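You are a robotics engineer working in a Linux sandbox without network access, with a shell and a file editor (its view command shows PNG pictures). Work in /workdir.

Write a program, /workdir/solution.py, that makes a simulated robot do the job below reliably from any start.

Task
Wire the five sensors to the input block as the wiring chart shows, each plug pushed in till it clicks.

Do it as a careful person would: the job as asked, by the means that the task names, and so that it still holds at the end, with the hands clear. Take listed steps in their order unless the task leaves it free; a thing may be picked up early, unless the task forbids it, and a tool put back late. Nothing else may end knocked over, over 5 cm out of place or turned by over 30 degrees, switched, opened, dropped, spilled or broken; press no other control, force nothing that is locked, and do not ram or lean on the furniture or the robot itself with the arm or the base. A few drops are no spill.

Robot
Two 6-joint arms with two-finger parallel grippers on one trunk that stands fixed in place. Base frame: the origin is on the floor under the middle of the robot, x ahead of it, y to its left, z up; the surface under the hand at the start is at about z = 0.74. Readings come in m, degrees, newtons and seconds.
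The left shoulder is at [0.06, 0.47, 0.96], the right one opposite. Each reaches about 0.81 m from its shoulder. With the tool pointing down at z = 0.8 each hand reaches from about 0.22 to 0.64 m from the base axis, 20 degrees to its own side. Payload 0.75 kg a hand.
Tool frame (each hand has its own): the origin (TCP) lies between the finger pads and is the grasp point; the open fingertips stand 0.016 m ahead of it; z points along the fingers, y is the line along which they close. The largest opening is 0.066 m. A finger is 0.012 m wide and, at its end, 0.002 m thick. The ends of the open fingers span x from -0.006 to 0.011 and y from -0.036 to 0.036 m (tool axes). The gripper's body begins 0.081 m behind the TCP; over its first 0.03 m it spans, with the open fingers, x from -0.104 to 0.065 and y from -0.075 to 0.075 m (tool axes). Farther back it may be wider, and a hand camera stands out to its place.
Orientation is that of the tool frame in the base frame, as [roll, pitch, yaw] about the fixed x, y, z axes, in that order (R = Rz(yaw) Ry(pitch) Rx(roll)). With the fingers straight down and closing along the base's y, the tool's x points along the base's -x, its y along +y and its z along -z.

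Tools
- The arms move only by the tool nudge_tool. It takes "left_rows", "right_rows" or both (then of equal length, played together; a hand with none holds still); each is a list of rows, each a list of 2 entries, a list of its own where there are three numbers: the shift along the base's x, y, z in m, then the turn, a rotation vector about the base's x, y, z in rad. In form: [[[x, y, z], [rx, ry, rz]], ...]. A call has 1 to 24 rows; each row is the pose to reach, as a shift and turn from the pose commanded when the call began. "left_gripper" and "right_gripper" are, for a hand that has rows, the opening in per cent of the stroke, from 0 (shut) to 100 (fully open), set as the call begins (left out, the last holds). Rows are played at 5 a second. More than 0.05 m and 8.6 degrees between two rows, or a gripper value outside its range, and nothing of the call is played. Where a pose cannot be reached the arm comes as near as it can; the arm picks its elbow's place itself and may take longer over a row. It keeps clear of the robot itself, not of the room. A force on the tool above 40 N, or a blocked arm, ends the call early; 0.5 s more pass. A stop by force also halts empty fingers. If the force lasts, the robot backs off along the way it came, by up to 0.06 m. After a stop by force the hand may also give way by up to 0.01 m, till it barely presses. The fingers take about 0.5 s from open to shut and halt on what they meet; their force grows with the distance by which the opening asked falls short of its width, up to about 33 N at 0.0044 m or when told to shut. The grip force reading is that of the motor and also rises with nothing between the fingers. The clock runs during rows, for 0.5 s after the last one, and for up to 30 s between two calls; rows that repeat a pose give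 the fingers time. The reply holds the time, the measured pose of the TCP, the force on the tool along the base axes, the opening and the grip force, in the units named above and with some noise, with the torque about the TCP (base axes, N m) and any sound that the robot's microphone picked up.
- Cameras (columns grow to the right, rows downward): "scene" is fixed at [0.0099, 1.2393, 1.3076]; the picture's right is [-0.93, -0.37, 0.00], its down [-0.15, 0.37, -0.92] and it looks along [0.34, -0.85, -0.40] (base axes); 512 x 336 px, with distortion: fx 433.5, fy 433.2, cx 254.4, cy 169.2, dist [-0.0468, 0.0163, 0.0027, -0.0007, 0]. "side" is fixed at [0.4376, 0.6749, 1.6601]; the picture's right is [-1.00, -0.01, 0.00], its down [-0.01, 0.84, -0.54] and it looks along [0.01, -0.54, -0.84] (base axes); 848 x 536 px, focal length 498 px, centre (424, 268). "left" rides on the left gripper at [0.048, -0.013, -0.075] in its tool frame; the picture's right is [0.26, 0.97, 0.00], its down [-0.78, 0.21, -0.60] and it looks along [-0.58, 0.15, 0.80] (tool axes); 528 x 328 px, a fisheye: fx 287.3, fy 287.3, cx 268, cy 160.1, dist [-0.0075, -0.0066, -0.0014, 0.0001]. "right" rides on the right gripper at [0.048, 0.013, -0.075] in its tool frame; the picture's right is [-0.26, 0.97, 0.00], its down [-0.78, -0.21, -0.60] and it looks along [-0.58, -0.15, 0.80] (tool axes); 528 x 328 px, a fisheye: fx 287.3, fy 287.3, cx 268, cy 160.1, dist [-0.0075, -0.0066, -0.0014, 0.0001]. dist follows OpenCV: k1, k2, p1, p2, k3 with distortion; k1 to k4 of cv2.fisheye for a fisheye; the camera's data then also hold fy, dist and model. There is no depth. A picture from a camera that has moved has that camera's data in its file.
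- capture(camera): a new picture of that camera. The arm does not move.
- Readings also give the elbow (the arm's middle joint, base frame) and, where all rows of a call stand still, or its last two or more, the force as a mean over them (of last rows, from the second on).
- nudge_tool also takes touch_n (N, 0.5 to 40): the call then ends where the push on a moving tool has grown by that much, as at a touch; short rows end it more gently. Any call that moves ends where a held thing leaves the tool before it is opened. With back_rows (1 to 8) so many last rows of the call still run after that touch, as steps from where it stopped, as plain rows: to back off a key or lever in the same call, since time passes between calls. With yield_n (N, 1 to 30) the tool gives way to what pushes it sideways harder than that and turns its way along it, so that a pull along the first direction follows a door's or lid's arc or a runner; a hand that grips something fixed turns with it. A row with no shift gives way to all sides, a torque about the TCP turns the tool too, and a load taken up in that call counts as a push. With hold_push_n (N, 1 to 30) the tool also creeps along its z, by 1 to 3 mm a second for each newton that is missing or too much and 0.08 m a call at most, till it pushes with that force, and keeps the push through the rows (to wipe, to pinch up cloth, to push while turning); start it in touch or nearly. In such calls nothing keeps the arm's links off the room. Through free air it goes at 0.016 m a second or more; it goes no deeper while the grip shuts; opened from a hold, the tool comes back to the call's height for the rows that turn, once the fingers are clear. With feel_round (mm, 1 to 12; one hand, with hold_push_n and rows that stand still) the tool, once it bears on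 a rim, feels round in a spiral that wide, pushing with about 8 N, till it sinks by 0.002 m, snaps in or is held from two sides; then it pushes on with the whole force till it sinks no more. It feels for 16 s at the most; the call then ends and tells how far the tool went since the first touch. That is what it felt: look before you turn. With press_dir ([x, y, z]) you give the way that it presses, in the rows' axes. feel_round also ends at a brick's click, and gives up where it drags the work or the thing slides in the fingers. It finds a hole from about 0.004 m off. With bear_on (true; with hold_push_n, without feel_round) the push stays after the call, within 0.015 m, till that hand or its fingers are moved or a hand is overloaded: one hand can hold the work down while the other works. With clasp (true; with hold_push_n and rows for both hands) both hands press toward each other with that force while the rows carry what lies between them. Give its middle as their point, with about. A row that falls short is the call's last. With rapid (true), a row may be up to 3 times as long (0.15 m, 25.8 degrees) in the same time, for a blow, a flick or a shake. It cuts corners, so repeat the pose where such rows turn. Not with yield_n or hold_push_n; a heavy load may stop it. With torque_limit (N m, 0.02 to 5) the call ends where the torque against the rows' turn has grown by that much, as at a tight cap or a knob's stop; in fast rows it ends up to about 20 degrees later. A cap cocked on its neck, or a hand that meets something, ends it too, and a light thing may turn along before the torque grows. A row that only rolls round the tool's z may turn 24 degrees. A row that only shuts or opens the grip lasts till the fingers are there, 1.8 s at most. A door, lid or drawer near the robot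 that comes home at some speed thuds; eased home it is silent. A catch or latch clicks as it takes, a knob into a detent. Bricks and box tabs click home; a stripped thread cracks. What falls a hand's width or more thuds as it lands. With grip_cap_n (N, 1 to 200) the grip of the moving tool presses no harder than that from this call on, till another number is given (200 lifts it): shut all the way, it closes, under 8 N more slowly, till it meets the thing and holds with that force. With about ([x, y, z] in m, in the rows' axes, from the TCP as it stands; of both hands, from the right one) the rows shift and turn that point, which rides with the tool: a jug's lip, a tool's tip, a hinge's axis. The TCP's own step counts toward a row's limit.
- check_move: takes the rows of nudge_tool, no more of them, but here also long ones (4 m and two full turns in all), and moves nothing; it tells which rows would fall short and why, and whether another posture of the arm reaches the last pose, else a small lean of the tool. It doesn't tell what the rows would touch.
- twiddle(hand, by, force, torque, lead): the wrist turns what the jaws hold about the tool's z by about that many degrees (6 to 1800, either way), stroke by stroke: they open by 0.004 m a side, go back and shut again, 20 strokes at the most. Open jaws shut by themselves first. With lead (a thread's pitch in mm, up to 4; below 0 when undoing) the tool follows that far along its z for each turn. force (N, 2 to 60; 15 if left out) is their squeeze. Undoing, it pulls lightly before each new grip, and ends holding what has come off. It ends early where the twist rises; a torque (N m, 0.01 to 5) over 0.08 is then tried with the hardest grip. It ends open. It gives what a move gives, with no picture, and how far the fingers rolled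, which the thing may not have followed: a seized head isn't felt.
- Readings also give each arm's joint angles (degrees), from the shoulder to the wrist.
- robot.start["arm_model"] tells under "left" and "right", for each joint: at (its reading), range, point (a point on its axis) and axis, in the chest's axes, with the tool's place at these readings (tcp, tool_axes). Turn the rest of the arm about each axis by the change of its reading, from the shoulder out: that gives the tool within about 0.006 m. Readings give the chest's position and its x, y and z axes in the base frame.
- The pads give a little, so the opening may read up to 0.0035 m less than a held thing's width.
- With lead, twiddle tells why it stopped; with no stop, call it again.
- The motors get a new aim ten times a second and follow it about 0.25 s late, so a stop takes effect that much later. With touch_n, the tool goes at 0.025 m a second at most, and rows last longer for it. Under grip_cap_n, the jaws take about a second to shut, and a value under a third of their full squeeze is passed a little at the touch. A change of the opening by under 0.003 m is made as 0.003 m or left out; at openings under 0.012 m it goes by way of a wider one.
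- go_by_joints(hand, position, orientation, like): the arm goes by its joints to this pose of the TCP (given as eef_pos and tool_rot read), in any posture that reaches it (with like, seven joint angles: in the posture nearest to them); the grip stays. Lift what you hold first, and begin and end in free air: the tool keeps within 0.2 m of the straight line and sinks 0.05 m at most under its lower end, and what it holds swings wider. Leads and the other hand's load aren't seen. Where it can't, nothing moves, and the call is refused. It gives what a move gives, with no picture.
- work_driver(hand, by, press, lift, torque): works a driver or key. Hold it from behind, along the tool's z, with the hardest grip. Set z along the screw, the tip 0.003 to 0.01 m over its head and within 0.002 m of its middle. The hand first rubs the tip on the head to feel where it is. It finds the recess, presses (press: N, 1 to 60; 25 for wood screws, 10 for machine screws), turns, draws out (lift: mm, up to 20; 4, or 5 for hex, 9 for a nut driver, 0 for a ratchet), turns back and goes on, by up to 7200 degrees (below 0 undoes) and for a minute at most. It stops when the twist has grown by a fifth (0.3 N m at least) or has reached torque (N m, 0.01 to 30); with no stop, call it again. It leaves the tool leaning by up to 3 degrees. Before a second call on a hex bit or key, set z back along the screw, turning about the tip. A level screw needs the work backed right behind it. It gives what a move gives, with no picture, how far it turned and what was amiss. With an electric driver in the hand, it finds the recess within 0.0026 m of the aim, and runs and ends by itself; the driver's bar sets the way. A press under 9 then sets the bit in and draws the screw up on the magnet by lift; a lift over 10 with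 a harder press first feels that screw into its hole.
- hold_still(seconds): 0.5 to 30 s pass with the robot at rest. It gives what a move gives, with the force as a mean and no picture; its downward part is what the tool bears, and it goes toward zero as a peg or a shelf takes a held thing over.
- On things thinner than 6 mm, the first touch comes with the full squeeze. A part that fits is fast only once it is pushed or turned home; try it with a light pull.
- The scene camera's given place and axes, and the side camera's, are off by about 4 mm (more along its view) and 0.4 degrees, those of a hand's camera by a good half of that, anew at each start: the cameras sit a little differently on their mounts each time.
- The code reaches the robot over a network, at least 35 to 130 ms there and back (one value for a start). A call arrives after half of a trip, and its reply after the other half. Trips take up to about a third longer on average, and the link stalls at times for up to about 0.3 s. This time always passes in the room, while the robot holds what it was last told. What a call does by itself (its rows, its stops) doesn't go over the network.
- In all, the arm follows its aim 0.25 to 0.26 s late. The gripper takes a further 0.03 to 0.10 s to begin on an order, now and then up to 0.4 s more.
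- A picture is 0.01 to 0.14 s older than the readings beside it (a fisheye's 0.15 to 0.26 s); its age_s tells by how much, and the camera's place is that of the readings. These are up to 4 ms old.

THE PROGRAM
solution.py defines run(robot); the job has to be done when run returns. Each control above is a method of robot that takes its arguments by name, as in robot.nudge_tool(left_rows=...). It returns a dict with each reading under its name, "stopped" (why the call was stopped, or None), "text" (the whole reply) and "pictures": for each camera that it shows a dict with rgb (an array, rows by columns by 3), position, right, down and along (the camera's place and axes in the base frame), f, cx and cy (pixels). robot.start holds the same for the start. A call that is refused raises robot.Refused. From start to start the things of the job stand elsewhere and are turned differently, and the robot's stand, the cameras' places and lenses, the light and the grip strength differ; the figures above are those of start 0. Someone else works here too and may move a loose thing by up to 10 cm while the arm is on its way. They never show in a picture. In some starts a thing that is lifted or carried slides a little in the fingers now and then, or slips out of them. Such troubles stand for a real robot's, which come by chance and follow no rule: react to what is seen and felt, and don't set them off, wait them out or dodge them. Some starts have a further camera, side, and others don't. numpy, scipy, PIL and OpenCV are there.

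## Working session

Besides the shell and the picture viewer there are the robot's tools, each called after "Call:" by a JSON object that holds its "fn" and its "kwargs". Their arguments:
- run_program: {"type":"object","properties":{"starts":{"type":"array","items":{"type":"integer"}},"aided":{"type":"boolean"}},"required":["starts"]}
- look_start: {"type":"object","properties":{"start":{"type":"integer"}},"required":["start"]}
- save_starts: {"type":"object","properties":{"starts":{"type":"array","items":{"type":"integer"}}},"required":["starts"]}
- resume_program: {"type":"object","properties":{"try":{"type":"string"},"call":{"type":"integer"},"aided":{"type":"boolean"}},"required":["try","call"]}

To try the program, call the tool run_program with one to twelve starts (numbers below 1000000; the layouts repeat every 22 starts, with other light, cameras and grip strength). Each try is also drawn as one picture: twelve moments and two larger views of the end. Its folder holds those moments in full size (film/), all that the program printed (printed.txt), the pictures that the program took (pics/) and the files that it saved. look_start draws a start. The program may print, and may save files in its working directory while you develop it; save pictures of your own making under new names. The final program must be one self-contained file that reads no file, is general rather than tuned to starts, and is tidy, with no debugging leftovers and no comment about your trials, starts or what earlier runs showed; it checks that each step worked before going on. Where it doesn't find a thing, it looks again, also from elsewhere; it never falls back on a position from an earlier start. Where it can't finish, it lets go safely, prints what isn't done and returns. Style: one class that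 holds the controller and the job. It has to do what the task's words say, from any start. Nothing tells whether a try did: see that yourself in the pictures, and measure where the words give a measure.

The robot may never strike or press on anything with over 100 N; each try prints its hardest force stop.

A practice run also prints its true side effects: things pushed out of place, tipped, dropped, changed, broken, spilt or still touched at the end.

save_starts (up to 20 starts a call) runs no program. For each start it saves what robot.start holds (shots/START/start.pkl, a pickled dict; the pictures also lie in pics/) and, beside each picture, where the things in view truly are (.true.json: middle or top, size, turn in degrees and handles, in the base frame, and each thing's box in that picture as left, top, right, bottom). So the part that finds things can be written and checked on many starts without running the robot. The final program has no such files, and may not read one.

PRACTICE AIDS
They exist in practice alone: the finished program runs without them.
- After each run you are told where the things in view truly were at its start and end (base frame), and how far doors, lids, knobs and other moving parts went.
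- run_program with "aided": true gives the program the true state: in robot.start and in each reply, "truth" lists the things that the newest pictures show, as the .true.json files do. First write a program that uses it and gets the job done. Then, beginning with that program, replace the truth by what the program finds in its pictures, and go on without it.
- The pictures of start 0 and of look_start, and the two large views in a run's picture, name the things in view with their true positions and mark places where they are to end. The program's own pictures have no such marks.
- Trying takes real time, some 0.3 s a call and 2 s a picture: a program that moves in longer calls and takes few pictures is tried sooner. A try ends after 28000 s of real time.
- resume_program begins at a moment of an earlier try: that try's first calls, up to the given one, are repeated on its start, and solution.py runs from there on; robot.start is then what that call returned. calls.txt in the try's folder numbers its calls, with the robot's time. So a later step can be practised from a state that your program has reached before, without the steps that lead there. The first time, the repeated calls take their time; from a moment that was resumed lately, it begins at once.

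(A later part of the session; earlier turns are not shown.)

View /workdir/v/a.png

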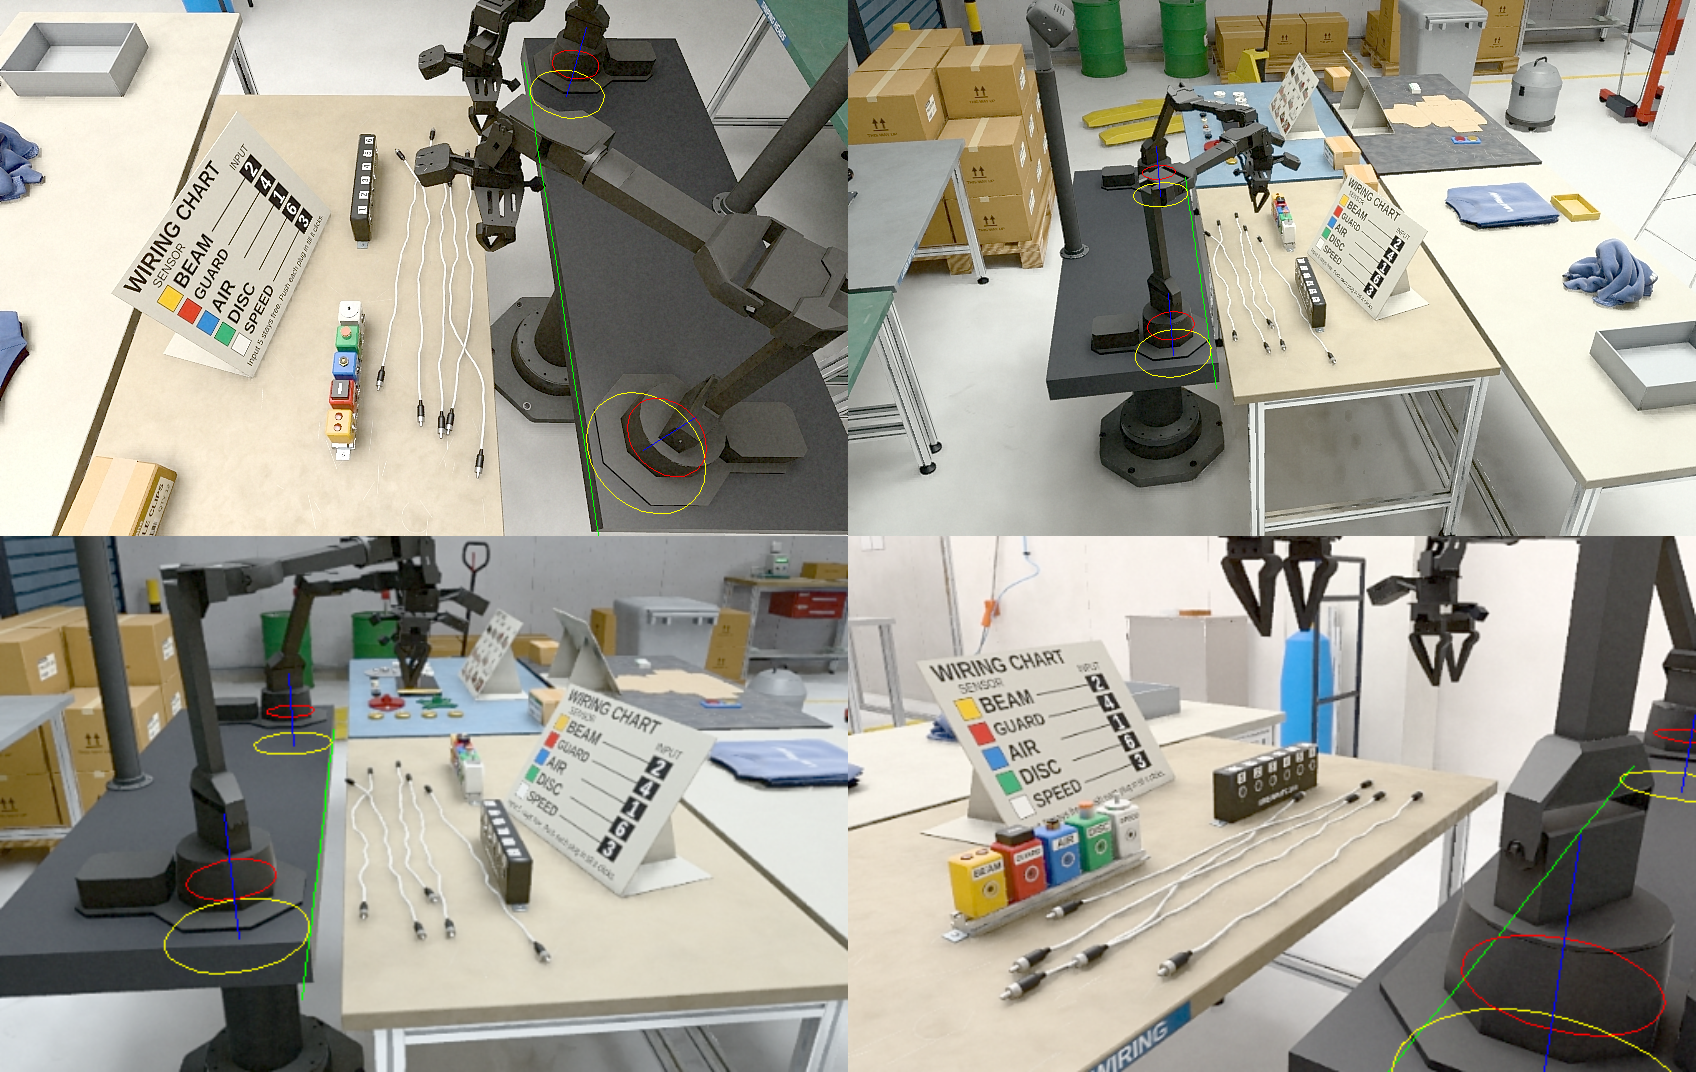

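```bash
cd /workdir; wc -l dev/main.py; sed -n 1,420p dev/main.py
```

```text
1186 dev/main.py
"""Wire five sensors to an input block as the wiring chart shows."""
from contextlib import suppress
from itertools import product
from types import SimpleNamespace as Record

import cv2
import numpy as np
from scipy.ndimage import binary_fill_holes, distance_transform_edt, map_coordinates
from scipy.optimize import least_squares, linear_sum_assignment, minimize
from scipy.spatial.transform import Rotation

# Lengths are in m, angles in rad.
DEG = np.pi / 180
TABLE = 0.74
SOCKET_Z = TABLE + 0.0485
PLUG_Z = TABLE + 0.007
SENSORS = {'BEAM': (190, 145, 30), 'GUARD': (165, 35, 25), 'AIR': (25, 80, 170),
           'DISC': (25, 130, 60), 'SPEED': (185, 180, 165)}
BEIGE = np.array([185., 160., 120.])
SLOTS = {'rail': (np.arange(5) - 2) * 0.052, 'block': (np.arange(6) - 2.5) * 0.042}
LABEL_V, RING_W = 0.0226, 0.0014
# Half width, front, back and top of the boxes that a device fills.
BOXES = {'rail': [(0.125, 0, 0.04, 0.085), (0.12, 0.005, 0.035, 0.105), (0.145, -0.002, 0.042, 0.02)],
         'block': [(0.127, 0, 0.038, 0.085)]}
PLUG_BOX = (0.008, -0.045, 0, 0.057)
CHART_LEAN, CHART_SWATCH, CHART_NUMBER = 30 * DEG, -0.166, 0.128
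CHART_ROWS = 0.2215 - 0.0408 * np.arange(5)
DIGIT_RATIO = 0.44
# Rear, front, radius and lightness of a plug's cable, boot, body, collar and pin.
PLUG_PARTS = [(-0.05, -0.025, 0.0025, 0.9), (-0.025, -0.015, 0.0037, 0.25), (-0.015, 0.0075, 0.0068, 0.2),
              (0.0075, 0.016, 0.0062, 0.7), (0.016, 0.0245, 0.0025, 0.7)]
LEAD_SPAN = 0.667
CELL = 0.001

DOWN = np.diag([-1., 1., -1.])
JOINTS = [0, 1, 3, 4, 5, 6]
DEAD_BAND = np.array([0.1, 0.62, 0.38, 0.1, 0.2, 0.08]) * DEG
STIFFNESS = np.array([75., 200., 260., 50., 113., 12.])
TIP = np.array([0.0036, 0, 0.016])
STROKE = 0.066
STAND_FRONT, STAND_TOP = 0.205, 0.86
GRIP_GAPS = (0.0105, 0.0145)
SEATED, RIM = 0.017, 0.024
CARRY_Z = TABLE + 0.075
TUG = 0.03
TILTS = np.array([10, 17, 24, 30, 36, 0, -10, -28]) * DEG


# ---------------------------------------------------------------- geometry

def spin(vector):
    return cv2.Rodrigues(np.asarray(vector, float))[0]


def turn_between(start, end):
    return Rotation.from_matrix(end @ start.T).as_rotvec()


def wrap(angle):
    return (angle + np.pi) % (2 * np.pi) - np.pi


def heading(yaw):
    return np.array([np.cos(yaw), np.sin(yaw), 0.])


def attitude(yaw, tilt, roll):
    """Tool axes: the camera faces along yaw, tilt swings the fingers ahead, roll to the left."""
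    return Rotation.from_euler('ZXY', [yaw, roll, -tilt]).as_matrix() @ DOWN


def angles_of(axes):
    yaw, roll, tilt = Rotation.from_matrix(axes @ DOWN).as_euler('ZXY')
    return np.array([yaw, -tilt, roll])


def square_up(matrix):
    u, _, vt = np.linalg.svd(np.asarray(matrix, float))
    return u @ vt


def forward(model, q):
    """TCP, tool axes and Jacobian at the joint angles q."""
    axes, shift, lines, points = np.eye(3), np.zeros(3), [], []
    for line, point, angle in zip(model.lines, model.points, q - model.q):
        lines.append(axes @ line)
        points.append(axes @ point + shift)
        step = spin(line * angle)
        shift = shift + axes @ (point - step @ point)
        axes = axes @ step
    tcp, lines = axes @ model.tcp + shift, np.array(lines)
    return tcp, axes @ model.axes, np.vstack([np.cross(lines, tcp - points).T, lines.T])


def inverse(model, tcp, axes, q):
    """Joint angles near q for a pose, or None if it is out of reach."""
    for _ in range(25):
        at, has, jacobian = forward(model, q)
        error = np.r_[tcp - at, turn_between(has, axes)]
        if np.abs(error).max() < 2e-5:
            return q if np.all((q > model.low) & (q < model.high)) else None
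        step = np.linalg.solve(jacobian.T @ jacobian + 1e-6 * np.eye(6), jacobian.T @ error)
        q = q + step * min(1, 0.3 / np.abs(step).max())
    return None


def on_face(face, u, v, w=0.):
    """Points of a device's face (x, y, yaw): u to the right, v above the sockets, w inward."""
    x, y, yaw = face
    u, v, w = np.broadcast_arrays(u, v, w)
    return np.stack([x + u * np.sin(yaw) + w * np.cos(yaw),
                     y - u * np.cos(yaw) + w * np.sin(yaw), SOCKET_Z + v], -1)


def on_chart(foot, u, v):
    """Points of the chart, which leans back from its foot (x, y, yaw): u to the right, v up the sheet."""
    return on_face(foot, u, TABLE - SOCKET_Z + v * np.cos(CHART_LEAN), v * np.sin(CHART_LEAN))


# ---------------------------------------------------------------- pictures

def project(view, points):
    """Pixels of points in a hand camera's fisheye picture."""
    local = (np.asarray(points, float) - view.place) @ view.axes
    radius = np.hypot(local[..., 0], local[..., 1]) + 1e-12
    angle = np.arctan2(radius, local[..., 2])
    scale = view.f * angle * np.polyval(view.lens, np.minimum(angle, 1.3) ** 2) / radius
    return view.centre + local[..., :2] * scale[..., None]


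def sample(view, image, points):
    """The image's values at a grid of points, and where the camera has a free sight of them."""
    pixels = project(view, points).astype(np.float32)
    return (cv2.remap(image, pixels, None, cv2.INTER_CUBIC),
            cv2.remap(view.free, pixels, None, cv2.INTER_NEAREST) > 0)


def grey(rgb):
    return rgb.mean(-1)


def vividness(rgb):
    return rgb.max(-1) - rgb.min(-1)


def hue(rgb, reference):
    ratio = np.log((np.maximum(rgb, 0) + 12) / (reference + 12)).astype(np.float32)
    return ratio[..., ::2] - ratio[..., 1:2]


def mosaic(views, images, points):
    """The mean of several pictures at a grid of points, and where any of them has a free sight."""
    samples = [sample(view, image, points) for view, image in zip(views, images)]
    count = np.sum([seen for _, seen in samples], 0, dtype=np.float32)
    total = np.sum([np.atleast_3d(patch) * seen[..., None] for patch, seen in samples], 0)
    return total / np.maximum(count, 1)[..., None], count > 0


def best_match(image, seen, pattern):
    """Correlation, column and row (to a fraction of a pixel) of the pattern's best place in what is seen."""
    image, pattern, seen = np.atleast_3d(image), np.atleast_3d(pattern), seen.astype(np.float32)
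    slide = lambda a, b: cv2.matchTemplate(np.ascontiguousarray(a), np.ascontiguousarray(b), cv2.TM_CCORR)
    box = np.ones(pattern.shape[:2], np.float32)
    count = np.maximum(slide(seen, box), 1)
    both = spread = own = 0
    for a, b in zip(np.moveaxis(image, -1, 0), np.moveaxis(pattern, -1, 0)):
        a, b = (a - a.mean()) * seen, b - b.mean()
        sum_a, sum_b = slide(a, box), slide(seen, b)
        both = both + slide(a, b) - sum_a * sum_b / count
        spread = spread + slide(a * a, box) - sum_a ** 2 / count
        own = own + slide(seen, b * b) - sum_b ** 2 / count
    scores = both / np.sqrt(np.maximum(spread * own, 1e-6)) * np.clip(2 * count / box.size - 0.6, 0, 1)
    _, score, _, (j, i) = cv2.minMaxLoc(scores)
    if not (0 < i < scores.shape[0] - 1 and 0 < j < scores.shape[1] - 1):
        return -1, j, i
    top = lambda a, b, c: 0.5 * (a - c) / min(a - 2 * b + c, -1e-9)
    return score, j + top(*scores[i, j - 1:j + 2]), i + top(*scores[i - 1:i + 2, j])


def grid(half_width, half_height, step):
    """Coordinates, to the right and upward, of the pixels of a patch about its middle."""
    n, m = round(half_width / step), round(half_height / step)
    return np.meshgrid(np.arange(-n, n + 1) * step, np.arange(m, -m - 1, -1) * step)


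def render(painter, u, v, step):
    """A painter's picture on a grid, with smooth edges."""
    thirds = (-step / 3, 0, step / 3)
    return np.mean([painter(u + a, v + b) for a in thirds for b in thirds], 0).astype(np.float32)


def paint_face(kind, u, v):
    image = np.empty(u.shape + (3,))
    image[:] = BEIGE
    if kind == 'block':
        image[(abs(u) < 0.127) & (v > -0.048)] = 35
    for index, slot in enumerate(SLOTS[kind]):
        across, radius = abs(u - slot), np.hypot(u - slot, v)
        if kind == 'block':
            image[(across < 0.01025) & (abs(v - LABEL_V) < 0.00825)] = 150
        else:
            image[(across < 0.020) & (v > -0.027)] = list(SENSORS.values())[index]
            image[(across < 0.0177) & (abs(v - LABEL_V) < 0.0065)] = 150
            image[radius < 0.0033] = 40
        image[(radius > 0.0075) & (radius < 0.0097)] = 170
    return image


def find_face(view, kind, y):
    """Search a picture for a device near y. Gives the score and the face (x, y, yaw)."""
    step, drop = 0.003, -0.009
    u, v = grid(0.141, 0.045, step)
    pattern = cv2.GaussianBlur(render(lambda a, b: paint_face(kind, a, b), u, v + drop, step), (0, 0), 0.6)
    table = np.median(view.rgb[view.free > 0], 0)
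    if kind == 'rail':
        image, pattern = hue(view.rgb, table), hue(pattern, BEIGE)
    else:
        image, pattern = grey(view.rgb), grey(pattern)
    wide, high = grid(0.42, 0.069, step)
    best = (-1, None)
    for x in np.arange(0.40, 0.72, 0.025):
        for yaw in np.arange(-16, 17, 4) * DEG:
            score, j, i = best_match(*sample(view, image, on_face((x, y, yaw), wide, high + drop)), pattern)
            if score > best[0]:
                middle = on_face((x, y, yaw), wide[0, 0] + j * step - u[0, 0], high[0, 0] - i * step - v[0, 0])
                ray = middle - view.place
                middle = view.place + ray * (SOCKET_Z - view.place[2]) / ray[2]
                best = (score, np.array([middle[0], middle[1], yaw]))
    return best


def face_marks(view, kind, face, reach):
    """Socket rings and labels seen within reach of their expected places, as (u, v, w, column, row)."""
    step, marks = 0.0005, []
    for index, slot in enumerate(SLOTS[kind]):
        white = kind == 'rail' and index == 4
        channel = grey if kind == 'block' or white else vividness
        label = (LABEL_V, 0, 0.0145 if kind == 'block' else 0.0195, 0.010)
        for v0, w0, width, height in [(0, 0, 0.007, 0.007)] if white else [(0, -RING_W, 0.013, 0.013), label]:
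            corner = project(view, on_face(face, slot + np.array([0, step, 0]), v0 + np.array([0, 0, step]), w0))
            across, down = np.linalg.norm(corner[1:] - corner[0], axis=1)
            wide, high = grid(width + reach, height + reach, step)
            patch, seen = sample(view, view.rgb, on_face(face, slot + wide, v0 + high, w0))
            if min(across, down) < 0.2 or seen.mean() < 0.3:
                continue
            u, v = grid(width, height, step)
            pattern = channel(render(lambda a, b: paint_face(kind, a, b), slot + u, v0 + v, step))
            pattern = cv2.GaussianBlur(pattern, (0, 0), 0.7 / across, sigmaY=0.7 / down)
            score, j, i = best_match(channel(patch), seen, pattern)
            if score > 0.55 and seen[int(i):int(i) + u.shape[0], int(j):int(j) + u.shape[1]].mean() > 0.95:
                found = on_face(face, slot + wide[0, 0] + j * step - u[0, 0], v0 + high[0, 0] - i * step - v[0, 0], w0)
                marks.append([slot, v0, w0, *project(view, found)])
    return np.array(marks).reshape(-1, 5)


def paint_chart(u, v):
    image = np.full(u.shape + (3,), 200.)
    for row, colour in zip(CHART_ROWS, SENSORS.values()):
        image[(abs(v - row) < 0.0165) & (abs(u - CHART_SWATCH) < 0.0165)] = 110
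        image[(abs(v - row) < 0.011) & (abs(u + 0.098) < 0.042)] = 130
        image[(abs(v - row) < 0.0165) & (abs(u - CHART_NUMBER) < 0.0235)] = 30
        image[(abs(v - row) < 0.012) & (abs(u - CHART_NUMBER) < 0.007)] = 120
    return image


def find_chart(views):
    """Search pictures for the chart. Gives the score and the middle of its foot as (x, y, yaw)."""
    step, rise = 0.005, CHART_ROWS.mean()
    u, v = grid(0.19, 0.11, step)
    pattern = cv2.GaussianBlur(grey(render(paint_chart, u, v + rise, step)), (0, 0), 0.6)
    images = [cv2.GaussianBlur(view.rgb.min(-1), (0, 0), 1) for view in views]
    wide, high = grid(0.52, 0.125, step)
    best = (-1, None)
    for x in np.arange(0.48, 0.88, 0.016):
        for yaw in np.arange(-36, 37, 6) * DEG:
            foot = (x, views[0].place[1], yaw)
            score, j, i = best_match(*mosaic(views, images, on_chart(foot, wide, high + rise)), pattern)
            if score > best[0]:
                best = (score, np.r_[on_chart(foot, wide[0, 0] + j * step - u[0, 0], 0)[:2], yaw])

    def misfit(foot):
        patch, seen = mosaic(views, images, on_chart(foot, u, v + rise))
        return -np.corrcoef(patch[seen, 0], pattern[seen])[0, 1]

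    if best[1] is None:
        return best
    fit = minimize(misfit, best[1], method='Nelder-Mead', options=dict(
        initial_simplex=best[1] + np.diag([0.01, 0.005, 0.05, 0])[:, :3], xatol=3e-4, fatol=1e-3))
    return -fit.fun, fit.x


def read_chart(views, foot, digits):
    """The input's index for each sensor's index, or None where a row is not legible."""
    step, hues, scores = 0.001, [], []
    for row in CHART_ROWS:
        u, v = grid(0.008, 0.008, step)
        colours = [mosaic(views, [view.rgb for view in views], on_chart(foot, u + shift, v + row + 0.004))
                   for shift in (CHART_SWATCH, 0.03)]
        if not all(seen.any() for _, seen in colours):
            return None
        hues.append(hue(*[np.median(patch[seen], 0) for patch, seen in colours]))
        u, v = grid(0.02, 0.022, step)
        patches = [sample(view, grey(view.rgb), on_chart(foot, u + CHART_NUMBER, v + row)) for view in views]
        scores.append([max(best_match(*patch, -digit)[0] for patch in patches) for digit in digits])
    known = hue(np.array(list(SENSORS.values())), np.full(3, 180))
    _, rows = linear_sum_assignment(np.linalg.norm(known[:, None] - hues, axis=-1))
    scores = np.array(scores)[rows]
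    second, first = np.sort(scores)[:, -2:].T
    inputs = scores.argmax(1)
    print(first.round(2), (first - second).round(2), rows)  # dev
    return inputs if len(set(inputs)) == 5 and first.min() > 0.6 and (first - second).min() > 0.03 else None


def block_digits(views, face):
    """The numbers over the block's inputs, at the size of those on the chart."""
    u, v = grid(0.011, 0.015, 0.001)
    digits = []
    for slot in SLOTS['block']:
        points = on_face(face, slot + u * DIGIT_RATIO, LABEL_V + v * DIGIT_RATIO)
        sights = [(*sample(view, grey(view.rgb), points), np.linalg.norm(view.place - points[0, 0])) for view in views]
        patch = min(sights, key=lambda sight: sight[2] - 10 * sight[1].mean())[0]
        digits.append(cv2.GaussianBlur(patch, (0, 0), 0.7))
    return digits


def solid(face, box, spacing=0.02):
    """Points all over a box (half width, front, back, top above the table) that stands at a face."""
    half, front, back, top = box
    u = np.linspace(-half, half, int(2 * half / spacing) + 2)
    return on_face(face, *np.meshgrid(u, TABLE - SOCKET_Z + np.array([0, top]), [front, back])).reshape(-1, 3)


def top_view(view, faces, centre, reach):
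    """The table within reach (along x and y) of centre as a map with 1 mm cells.

    Its tones are lightness and warmth, both 1 on the bare top; clutter marks what lies on it.
    """
    free = view.free.copy()
    for kind, face in faces.items():
        for box in BOXES[kind]:
            cv2.fillConvexPoly(free, cv2.convexHull(project(view, solid(face, box)).round().astype(np.int32)), 0)
    u, v = grid(*reach, CELL)
    points = np.dstack([centre[0] + u, centre[1] - v, 0 * u + PLUG_Z])
    rgb, seen = sample(Record(**{**vars(view), 'free': free}), view.rgb, points)
    colours = rgb[seen] if seen.any() else rgb.reshape(-1, 3)
    warm = colours[:, 0] - colours[:, 2]
    table = np.median(colours[warm >= np.percentile(warm, 45)], 0) + 1
    rgb = rgb / table
    light = np.minimum(grey(rgb), 1.15)
    pale = np.clip((rgb[..., 2] - rgb[..., 0]) / (0.27 * np.maximum(light, 0.3)), 0, 1)
    matt = cv2.morphologyEx(light, cv2.MORPH_OPEN, np.ones((5, 5), np.uint8))
    bare = (1 - pale) * np.clip((light - 0.3) / 0.25, 0, 1)
    return Record(tones=np.dstack([matt, bare]).astype(np.float32), seen=seen, origin=points[0, 0, :2], camera=view.place)


def read_map(top, image, poses, u, v):
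    """A top view's values at u ahead and v to the left of each pose (x, y, yaw)."""
    x, y, yaw = np.reshape(poses, (-1, 3)).T[..., None]
    u, v = u.ravel(), v.ravel()
    cells = (np.dstack([x + u * np.cos(yaw) - v * np.sin(yaw), y + u * np.sin(yaw) + v * np.cos(yaw)])
             - top.origin) / CELL
    return cv2.remap(image.astype(np.float32), cells.astype(np.float32), None, cv2.INTER_LINEAR)


def paint_plug(u, v):
    """Tones of a plug that points along u."""
    tones = np.ones(u.shape + (2,)) * (0.85, 1)
    for rear, front, radius, light in PLUG_PARTS:
        tones[(u > rear) & (u <= front) & (abs(v) < radius)] = (light, 0)
    return tones


def plug_matcher(top, step):
    """A function that tells how well plugs lying at poses (x, y, yaw) fit a top view."""
    u, v = grid(0.033, 0.0105, step)
    u, share = u - 0.003, np.array([1, 0.5])
    pattern = render(paint_plug, u, v, max(step, 0.002)).reshape(1, -1, 2)
    image = np.dstack([top.tones, top.seen]).astype(np.float32)

    def match(poses):
        patch = read_map(top, image, poses, u, v)
        seen = patch[..., 2:] > 0.99
        weight = seen / np.maximum(seen.sum(1, keepdims=True), 1)
        a, b = [c - (c * weight).sum(1, keepdims=True) for c in (patch[..., :2], pattern)]
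        total = lambda c: (c * weight * share).sum((1, 2))
        return total(a * b) / np.sqrt(total(a * a) * total(b * b) + 1e-6) * np.clip(2.5 * seen.mean((1, 2)) - 1.1, 0, 1)

    return match


def find_plugs(top):
    """Plugs lying in a top view, best first."""
    dark = ((top.tones[..., 0] < 0.55) & top.seen).astype(np.float32)
    spots = (cv2.blur(dark, (5, 5)) > 0.8) & (cv2.blur(dark + ~top.seen * np.float32(0.5), (51, 51)) < 0.55)
    spots = top.origin + np.argwhere(spots[::3, ::3])[:, ::-1] * 3 * CELL
    rough, fine, yaws = plug_matcher(top, 0.003), plug_matcher(top, 0.001), np.arange(0, 360, 10) * DEG
    guesses = []
    for spot in spots[:2000]:
        poses = np.c_[spot + 0.004 * np.c_[np.cos(yaws), np.sin(yaws)], yaws]
        scores = rough(poses)
        guesses.append((scores.max(), poses[scores.argmax()]))
    plugs, tried = [], []
    for score, pose in sorted(guesses, key=lambda guess: -guess[0]):
        if score < 0.45 or any(np.linalg.norm((pose - other)[:2]) < 0.008 and abs(wrap(pose - other)[2]) < 0.5
                               for other in tried):
            continue
        tried.append(pose)
        fit = minimize(lambda p: -fine(p)[0], pose, method='Nelder-Mead', options=dict(
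            initial_simplex=pose + np.diag([0.002, 0.002, 0.1, 0])[:, :3], xatol=1e-4, fatol=1e-3))
        if -fit.fun > 0.62:
            plugs.append(Record(place=np.r_[fit.x[:2], PLUG_Z], yaw=wrap(fit.x[2]), score=-fit.fun, top=top))
    return distinct(plugs)


def distinct(plugs):
    """The best of each group of finds that claim the same plug body."""
    kept = []
    for plug in sorted(plugs, key=lambda plug: -plug.score):
        body = plug.place + np.outer([-0.012, -0.004, 0.004], heading(plug.yaw))
        if all(np.linalg.norm(body[:, None] - other, axis=-1).min() > 0.009 for _, other in kept):
```

```bash
cd /workdir; sed -n 420,820p dev/main.py
```

```text
        if all(np.linalg.norm(body[:, None] - other, axis=-1).min() > 0.009 for _, other in kept):
            kept.append((plug, body))
    return [plug for plug, _ in kept]


def apart(plug, other):
    return np.linalg.norm(plug.place - other.place)


def displaced(plugs, others):
    """The plugs that lie where none of the others lay."""
    return [plug for plug in plugs if all(apart(plug, other) > 0.005 for other in others)]


def finger_room(plug):
    """The best place for the fingers beside a plug: cost, place along it, opening and sideways shift."""
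    clutter, options = (1 - plug.top.tones[..., 1]) * plug.top.seen, []
    for along in (-0.004, -0.007, -0.010, -0.001, 0.002):
        cost, inner = 40 * abs(along + 0.004), []
        for side in (1, -1):
            u, v = np.meshgrid(along + np.arange(-7, 8) * CELL, np.arange(0.0075, 0.0201, CELL / 2))
            strip = read_map(plug.top, clutter, [*plug.place[:2], plug.yaw], u, side * v).reshape(u.shape)
            blocked = np.r_[np.sort(strip, axis=1)[:, -2] > 0.55, True]
            first = blocked[:5].argmin()
            room = (first + blocked[first:].argmax()) * CELL / 2 + 0.0005
            cost += 4 * max(0, 1 - room / 0.008) ** 2
            inner.append(np.clip(0.0055 + room / 2, 0.0085, 0.012))
        options.append((cost, along, inner[0] + inner[1], (inner[0] - inner[1]) / 2))
    return min(options)


def plug_ends(view, place, axis):
    """How far the two ends of a plug's dark part are seen ahead of where they would be at a place, and how sharply."""
    behind = (view.place - place) @ axis
    above = view.place - place - behind * axis
    height = np.linalg.norm(above)
    u, v = grid(0.045, 0.001, 0.00025)
    patch, _ = sample(view, view.rgb, place + u[..., None] * axis + v[..., None] * np.cross(axis, above / height))
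    rise = np.gradient(cv2.GaussianBlur(np.log(np.abs(patch).max(-1).mean(0) + 12)[None], (0, 0), 2.5)[0])
    ends = []
    for along, radius, sign in ((-0.025, 0.0025, -1), (0.0075, 0.0068, 1)):
        shift = u[0] - along - (along - behind) * radius / (height - radius)
        edge = sign * rise * (abs(shift) < 0.006)
        ends.append((shift[edge.argmax()], edge.max()))
    return np.transpose(ends)


def hand_points(opening):
    """Points that outline the gripper, in the tool frame; the first twelve are on the fingertips."""
    points = [[x, y * side, TIP[2] - rise] for rise in (0, 0.012, 0.025, 0.04, 0.052, 0.065) for side in (1, -1)
              for x in (-0.0016 - max(0.2 * rise, 0.7 * rise - 0.02), TIP[0], 0.0088 + 0.33 * rise)
              for y in (opening / 2, opening / 2 + 0.002 + 0.3 * rise)]
    for z in (-0.081, -0.111):
        points += [[x, y, z] for x in (-0.025, 0.025) for y in np.linspace(-0.075, 0.075, 7)]
        points += [[x, y, z] for x in (-0.104, -0.078, -0.052, 0.065) for y in (-0.035, 0, 0.035)]
    return np.array(points)


def finger_outline(side):
    """Points on the edges of the open fingers' inner faces, in the tool frame."""
    points = []
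    for y, front, rear in ((-side, 0.085, 0.359), (side, 0.20, 0.308)):
        corners = np.array([[-0.0016 - 0.03 * front, -0.014], [-0.0016, 0.016],
                            [0.0088, 0.016], [0.0088 + 0.02 * rear, -0.004]])
        for a, b, count in zip(corners, corners[1:], (10, 6, 10)):
            points += [[x, 0.0333 * y, z] for x, z in a + np.linspace(0.15, 0.85, count)[:, None] * (b - a)]
    return np.array(points)


# ---------------------------------------------------------------- controller and job

class Wiring:
    def __init__(self, robot):
        self.robot = robot
        self.left, self.right = self.make_arm('left', 1, 'rail'), self.make_arm('right', -1, 'block')
        self.arms = (self.left, self.right)
        self.faces, self.chart, self.clicks, self.missed = {}, None, 0, []
        self.read(robot.start)

    # ------------------------------------------------------------ moving

    def make_arm(self, name, side, device):
        start = self.robot.start
        given, chest = start['arm_model'][name], np.array(start['chest position'])
        low, high = np.radians(given['range'])[JOINTS].T
        lines = np.array(given['axis'])[JOINTS]
        model = Record(q=np.radians(given['at'])[JOINTS], low=low + 0.008, high=high - 0.008,
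                       lines=lines / np.linalg.norm(lines, axis=1)[:, None],
                       points=np.array(given['point'])[JOINTS] + chest,
                       tcp=np.array(given['tcp']) + chest, axes=square_up(given['tool_axes']).T)
        return Record(name=name, side=side, device=device, model=model, offset=np.zeros(6), lag=np.zeros(6),
                      camera=None, mount=np.zeros(3), twist=np.zeros(3), free=None, studied=[],
                      table=None, plugs=[], others=[], slot=None, prices={}, tries=[], filled=[], held=None, stray=None)

    def other(self, arm):
        return self.right if arm is self.left else self.left

    def read(self, reply):
        """Take in the readings; arm.tcp and arm.axes are corrected by the calibration."""
        self.reply = reply
        for arm in self.arms:
            coarse = np.radians(reply[arm.name + '_joint angles'])[JOINTS]
            axes = Rotation.from_euler('xyz', reply[arm.name + '_tool_rot'], degrees=True).as_matrix()
            fine = inverse(arm.model, np.array(reply[arm.name + '_eef_pos']), axes, coarse)
            arm.q = fine if fine is not None and np.abs(fine - coarse).max() < DEG else coarse
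            arm.tcp, arm.axes, _ = forward(arm.model, arm.q + arm.offset)
            arm.gap = reply[arm.name + '_finger_gap']

    def angles(self, arm, tcp=None, angles=None):
        """Yaw, tilt and roll, with the yaw taken within the range of the last joint."""
        tcp, angles = (arm.tcp, angles_of(arm.axes)) if tcp is None else (tcp, np.array(angles, float))
        out = tcp - arm.model.points[0]
        neutral = np.arctan2(out[1], out[0])
        angles[0] = neutral + wrap(angles[0] - neutral)
        return angles

    def steps_to(self, arm, tcp, angles, pace):
        turn = self.angles(arm, tcp, angles) - self.angles(arm)
        return int(np.ceil(max(np.linalg.norm(tcp - arm.tcp) / 0.03, np.linalg.norm(turn) / (6 * DEG), 0.01) / pace))

    def path(self, arm, tcp, angles, count):
        """Joint readings along the straight way to a pose, or None if the arm cannot follow it."""
        start, end = self.angles(arm), self.angles(arm, tcp, angles)
        q, way = arm.q + arm.offset, []
        for part in np.arange(1, count + 1) / count:
            q = inverse(arm.model, arm.tcp + part * (tcp - arm.tcp), attitude(*(start + part * (end - start))), q)
            if q is None:
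                return None
            way.append(q - arm.offset)
        return way

    def play(self, aims, **options):
        """Play each arm's joint aims as rows; arm.lag is how far the aim then lies beyond the joints."""
        for arm, way in aims:
            origin, axes, _ = forward(arm.model, arm.q + arm.lag)
            options[arm.name + '_rows'] = [[(tcp - origin).tolist(), turn_between(axes, turned).tolist()]
                                           for tcp, turned, _ in (forward(arm.model, q) for q in way)]
        self.read(self.robot.nudge_tool(**options))
        self.clicks += 'snap' in str(self.reply.get('heard'))
        for arm, way in aims:
            arm.lag = np.zeros(6) if self.reply['stopped'] else way[-1] - arm.q
        for arm in self.arms:
            if arm.held and arm.gap < 0.003:
                arm.stray, arm.held = self.held_place(arm), None
                raise RuntimeError(f'a plug slipped out of the {arm.name} hand')
        return not self.reply['stopped']

    def aim(self, arm, target, count):
        """Lead the joints' aim evenly to a target, however far the arm stays behind it."""
        return self.play([(arm, [*np.linspace(arm.q + arm.lag, target, count + 1)[1:], target, target])])

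    def follow(self, ways, **options):
        """Follow joint paths, leading each joint by the slack that its friction takes up."""
        aims, before = [], []
        for arm, way in ways:
            band = np.maximum(DEAD_BAND, np.abs(arm.lag)) if len(way) < 4 else DEAD_BAND
            lags = [arm.lag]
            for step in np.diff([arm.q, *way], axis=0):
                lags.append(np.clip(lags[-1] + 10 * step, -band, band))
            aims.append((arm, np.add(way, lags[1:])))
            before.append((arm, arm.q, lags[-1], np.abs(way - arm.q).max(0)))
        if not self.play(aims, **options):
            return False
        for arm, was, lag, travel in before:
            moved = (np.abs(arm.q - was) > 0.12 * DEG) | (travel > 2 * DEG)
            arm.lag = np.where(moved, np.clip(lag, -DEAD_BAND, DEAD_BAND),
                               np.clip(arm.lag, -2 * DEAD_BAND, 2 * DEAD_BAND))
        return True

    def move(self, *goals, pace=1., **options):
        """Take arms straight to their goals (arm, tcp, angles) together."""
        count = max(self.steps_to(*goal, pace) for goal in goals)
        ways = [(goal[0], self.path(*goal, count)) for goal in goals]
        if any(way is None for _, way in ways):
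            return False
        if count > 22:
            return (self.follow([(arm, way[:20]) for arm, way in ways], **options)
                    and self.move(*goals, pace=pace, **options))
        return self.follow([(arm, way + way[-1:] * 2) for arm, way in ways], **options)

    # ------------------------------------------------------------ looking and calibrating

    def look(self, arm):
        """A picture of the hand's camera, placed by the calibration."""
        picture = self.robot.capture(camera=arm.name)['pictures'][arm.name]
        if arm.camera is None:
            tcp, axes, _ = forward(arm.model, arm.q)
            arm.camera = dict(f=picture['f'], centre=np.array([picture['cx'], picture['cy']]),
                              lens=np.r_[picture['dist'][::-1], 1], seat=axes.T @ (picture['position'] - tcp),
                              seat_axes=axes.T @ square_up([picture['right'], picture['down'], picture['along']]).T)
        view = Record(rgb=picture['rgb'].astype(np.float32), free=arm.free, q=arm.q, **arm.camera)
        return self.place_view(arm, view, arm.offset, arm.twist)

    @staticmethod
    def place_view(arm, view, offset, twist):
        tcp, axes, _ = forward(arm.model, view.q + offset)
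        view.place, view.axes = tcp + axes @ (view.seat + arm.mount), axes @ view.seat_axes @ spin(twist)
        return view

    def learn_fingers(self, arm, views):
        """Find what the open fingers hide, and from their outline how the camera sits on the hand."""
        light = cv2.GaussianBlur(np.max([view.rgb.max(-1) for view in views], 0), (0, 0), 0.7)
        dark = light < 0.42 * np.median(light[:70, 200:330])
        _, parts, stats, _ = cv2.connectedComponentsWithStats(cv2.erode((~dark).astype(np.uint8), np.ones((5, 5))))
        between = binary_fill_holes(parts == 1 + stats[1:, cv2.CC_STAT_AREA].argmax())
        arm.free = cv2.erode(between.astype(np.uint8), np.ones((3, 3)))
        edge = cv2.GaussianBlur(distance_transform_edt(~dark) - distance_transform_edt(dark), (0, 0), 1)
        camera = Record(**{**vars(views[0]), 'place': views[0].seat, 'axes': views[0].seat_axes})
        outline = finger_outline(arm.side)
        misfit = lambda mount: np.r_[map_coordinates(edge, project(camera, outline - mount).T[::-1], order=1,
                                                     mode='nearest'), mount / 0.003]
        for loss in ('soft_l1', 'cauchy'):
            arm.mount = least_squares(misfit, arm.mount, loss=loss, x_scale=1e-3).x
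        for view in views:
            view.free = arm.free
            self.place_view(arm, view, arm.offset, arm.twist)

    def adjust(self, arm):
        """Fit the joints' reading errors and the device's place to all marks seen. Gives the misfit in pixels."""
        spread = np.array([0.3, 0.6, 0.6, 2.5, 2.5, 2.5, 0.2, 0.2, 0.2]) * DEG

        def misfit(x):
            errors = [project(self.place_view(arm, view, x[:6], x[6:9]), on_face(x[9:], *view.marks.T[:3]))
                      - view.marks[:, 3:] for view in arm.studied]
            return np.r_[np.concatenate(errors).ravel() / 0.5, x[:9] / spread]

        x = least_squares(misfit, np.r_[arm.offset, arm.twist, self.face(arm)], loss='soft_l1', x_scale=0.01).x
        arm.offset, arm.twist, self.faces[arm.device] = x[:6], x[6:9], x[9:]
        self.read(self.reply)
        return 0.5 * np.median(np.abs(misfit(x)))

    def study(self, arm, view, reach):
        """Add a picture of the arm's device to its calibration."""
        arm.studied.append(view)
        for reach in (reach, 0.006):
            view.marks = face_marks(view, arm.device, self.face(arm), reach)
            self.adjust(arm)
        print(arm.name, len(view.marks), self.face(arm).round(4), np.degrees(arm.offset).round(2))  # dev

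    def face_goal(self, arm, u, distance, height, yaw):
        """A goal from which the camera faces the point u of the arm's device."""
        yaw = self.face(arm)[2] + yaw * DEG
        tcp = on_face(self.face(arm), u, height) - distance * heading(yaw)
        return self.first_free((arm, tcp, (yaw, tilt * DEG, -arm.side * roll * DEG))
                               for tilt, roll in ((9, 0), (12, 12), (15, 24), (20, 36)))

    def find_devices(self):
        """Find the sensor rail and the input block, and calibrate each arm on its device."""
        views = {arm.name: [] for arm in self.arms}
        for x, spread, tilt in ((0.38, 0.27, -25), (0.33, 0.27, 5), (0.31, 0.2, 28)):
            self.move(*[(arm, np.array([x, 0.06 + arm.side * spread, 1.0]), (0, tilt * DEG, 0)) for arm in self.arms],
                      left_gripper=100, right_gripper=100)
            for arm in self.arms:
                views[arm.name].append(self.look(arm))
        for arm in self.arms:
            self.learn_fingers(arm, views[arm.name])
            self.locate_device(arm, views[arm.name][1:])
        for shot in ((0, 0.20, 0.13, 0), (0, 0.16, 0.10, 30), (0, 0.16, 0.10, -30), (0, 0.12, 0.07, 0),
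                     (0.07, 0.08, 0.045, 0), (-0.07, 0.08, 0.045, 0)):
            goals = [goal for goal in (self.face_goal(arm, *shot) for arm in self.arms) if goal]
            if goals and self.move(*goals):
                for arm, _, _ in goals:
                    self.study(arm, self.look(arm), 0.012 if len(arm.studied) > 1 else 0.018)
        for arm in self.arms:
            if sum(len(view.marks) for view in arm.studied) < 15 or self.adjust(arm) > 0.8:
                raise RuntimeError(f'the sockets of the {arm.device} could not be measured')

    def locate_device(self, arm, views):
        for y, tilt in ((0.34, 25), (0.12, 25), (0.25, 38), (0.42, 15), (None, None)):
            score, face = max((find_face(view, arm.device, view.place[1]) for view in views), key=lambda f: f[0])
            print(arm.name, arm.mount.round(4), score, face)  # dev
            if score > 0.58:
                self.faces[arm.device] = face
                return
            if y is not None:
                self.move((arm, np.array([0.3, 0.06 + arm.side * y, 1.0]), (0, tilt * DEG, 0)))
                views = [self.look(arm)]
        raise RuntimeError(f'the {arm.device} was not found')

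    def study_chart(self):
        """Read from the chart which input each sensor goes to."""
        arm, front = self.left, self.faces['rail'][0]
        digits = block_digits(self.right.studied, self.faces['block'])
        self.move(self.rest(self.left), self.rest(self.right))
        for back, aside, z, tilt in ((0.18, 0.03, 1.08, 18), (0.13, 0.08, 1.1, 12), (0.25, -0.03, 1.04, 26)):
            views = []
            for yaw in (10, -10, -30):
                if self.move((arm, np.array([front - back, self.middle() + aside, z]), (yaw * DEG, tilt * DEG, 0))):
                    views.append(self.look(arm))
            score, foot = find_chart(views) if views else (0, None)
            inputs = read_chart(views, foot, digits) if score > 0.5 else None
            if inputs is not None:
                self.chart = foot
                self.move(self.rest(arm))
                return inputs
        raise RuntimeError('the wiring chart could not be read')

    # ------------------------------------------------------------ places

    def face(self, arm):
        return self.faces[arm.device]

    def middle(self):
        return (self.faces['rail'][1] + self.faces['block'][1]) / 2

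    def rest(self, arm):
        return arm, np.array([min(self.face(arm)[0] - 0.17, 0.38), self.middle() + arm.side * 0.3, 0.98]), (0, 0, 0)

    def mouth(self, arm, slot):
        return on_face(self.face(arm), SLOTS[arm.device][slot], 0)

    def clear(self, tcp, angles, opening, margin=0.004):
        """Whether the gripper keeps off the devices, their plugs, the chart and the robot's stand in this pose."""
        points = tcp + hand_points(opening) @ attitude(*angles).T
        margin = np.where(np.arange(len(points)) < 24, margin / 4, margin)
        height = points[:, 2] - TABLE

        def local(face, middle=0):
            out = points[:, :2] - face[:2]
            return np.abs(out @ heading(face[2] - np.pi / 2)[:2] - middle), out @ heading(face[2])[:2]

        hit = (points[:, 0] < STAND_FRONT) & (points[:, 2] < STAND_TOP)
        for arm in self.arms:
            plugs = [(SLOTS[arm.device][slot], PLUG_BOX) for slot in arm.filled]
            for middle, (half, front, back, top) in [(0, box) for box in BOXES[arm.device]] + plugs:
                u, w = local(self.face(arm), middle)
                hit |= (u < half + margin) & (w > front - margin) & (w < back + margin) & (height < top + margin)
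        if self.chart is not None:
            u, w = local(self.chart)
            hit |= (u < 0.23) & (height < 0.28) & (w > height * np.tan(CHART_LEAN) - 0.015)
        return not hit.any()

    def reachable(self, arm, tcp, angles):
        """Whether the arm has this pose with its elbow and wrist well bent."""
        model = arm.model
        wrist = tcp + attitude(*angles) @ model.axes.T @ (model.points[4] - model.tcp)
        span = np.linalg.norm(model.points[[1, 4]] - model.points[2], axis=1).sum()
        if not 0.2 < np.linalg.norm(wrist - model.points[1]) < span - 0.012:
            return False
        home = Record(model=model, q=model.q, offset=0, tcp=model.tcp, axes=model.axes)
        way = self.path(home, tcp, angles, 5)
        return way is not None and way[-1][4] > 11 * DEG

    def first_free(self, goals, opening=STROKE):
        """The first of these goals that is in reach and clear of everything."""
        return next((goal for goal in goals if self.clear(*goal[1:], opening) and self.reachable(*goal)), None)

    def travel(self, goal, opening=None):
        """Go to a goal high enough to pass over plugs, leads and devices."""
        arm, tcp, angles = goal
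        options = {} if opening is None else {arm.name + '_gripper': 100 * opening / STROKE}
        start, end = self.angles(arm), self.angles(*goal)
        for rise in (0, 0.04, 0.09):
            level = max(min(arm.tcp[2], tcp[2]), TABLE + 0.08) + rise
            corners = [np.r_[point[:2], max(point[2], level)] for point in (arm.tcp, tcp)]
            if all(self.clear(corners[0] + part * (corners[1] - corners[0]), start + part * (end - start),
                              max(arm.gap, opening or 0)) for part in np.linspace(0.05, 0.95, 12)):
                break
        if corners[0][2] > arm.tcp[2] + 0.004:
            self.move((arm, corners[0], start))
        if corners[1][2] > tcp[2] + 0.004:
            self.move((arm, corners[1], end), **options)
        if self.move(goal, **options):
            return True
        return not self.reply['stopped'] and self.move(self.rest(arm)) and self.move(goal, **options)

    # ------------------------------------------------------------ finding plugs

    def gaze(self, arm, target, yaw, distance):
        """A goal from which the camera looks down on a point of the table, with the camera's top towards yaw."""
        sight = np.array([-0.42, 0.14 * arm.side, 0.9]) * distance
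        seat = np.array([0.048, -0.013 * arm.side, -0.075])
        leans = sorted(product((-22, -35, -8, 8), (0, 12, -12, 24, -24)), key=lambda a: abs(a[0] + 22) + abs(a[1]))
        leans = [(yaw, tilt * DEG, roll * DEG) for tilt, roll in leans]
        return self.first_free((arm, target - attitude(*angles) @ (seat + sight), angles) for angles in leans)

    def plugs_in(self, top):
        """The loose plugs that a top view shows."""
        plugs = find_plugs(top)
        for arm in self.arms:
            taken = [on_face(self.face(arm), SLOTS[arm.device][slot], 0, -0.013) for slot in arm.filled]
            for place in taken + ([self.held_place(arm)] if arm.held else []):
                image = top.camera + (place - top.camera) * (PLUG_Z - top.camera[2]) / (place[2] - top.camera[2])
                plugs = [plug for plug in plugs if np.linalg.norm(plug.place - image) > 0.016]
        return plugs

    def survey(self, *arms):
        """Find the loose plugs on the side of each arm, from more places while some are missing."""
        for arm in arms:
            arm.plugs = []
        for index, (back, out) in enumerate(((0.16, 0.30), (0.06, 0.33), (0.10, 0.16), (0.14, 0.44), (0.24, 0.22))):
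            for arm in arms:
                if index > 1 and len(arm.plugs) + len(arm.filled) >= len(SENSORS):
                    continue
                target = np.array([self.face(arm)[0] - back, self.middle() + arm.side * out, PLUG_Z])
                goal = self.gaze(arm, target, arm.side * 90 * DEG, 0.36)
                if goal and self.travel(goal, STROKE):
                    top = top_view(self.look(arm), self.faces, target, (0.17, 0.22))
                    own = [plug for plug in self.plugs_in(top) if arm.side * (plug.place[1] - self.middle()) > -0.08]
                    arm.plugs = distinct(arm.plugs + own)
                    arm.table = arm.table if index and arm.table else top
```

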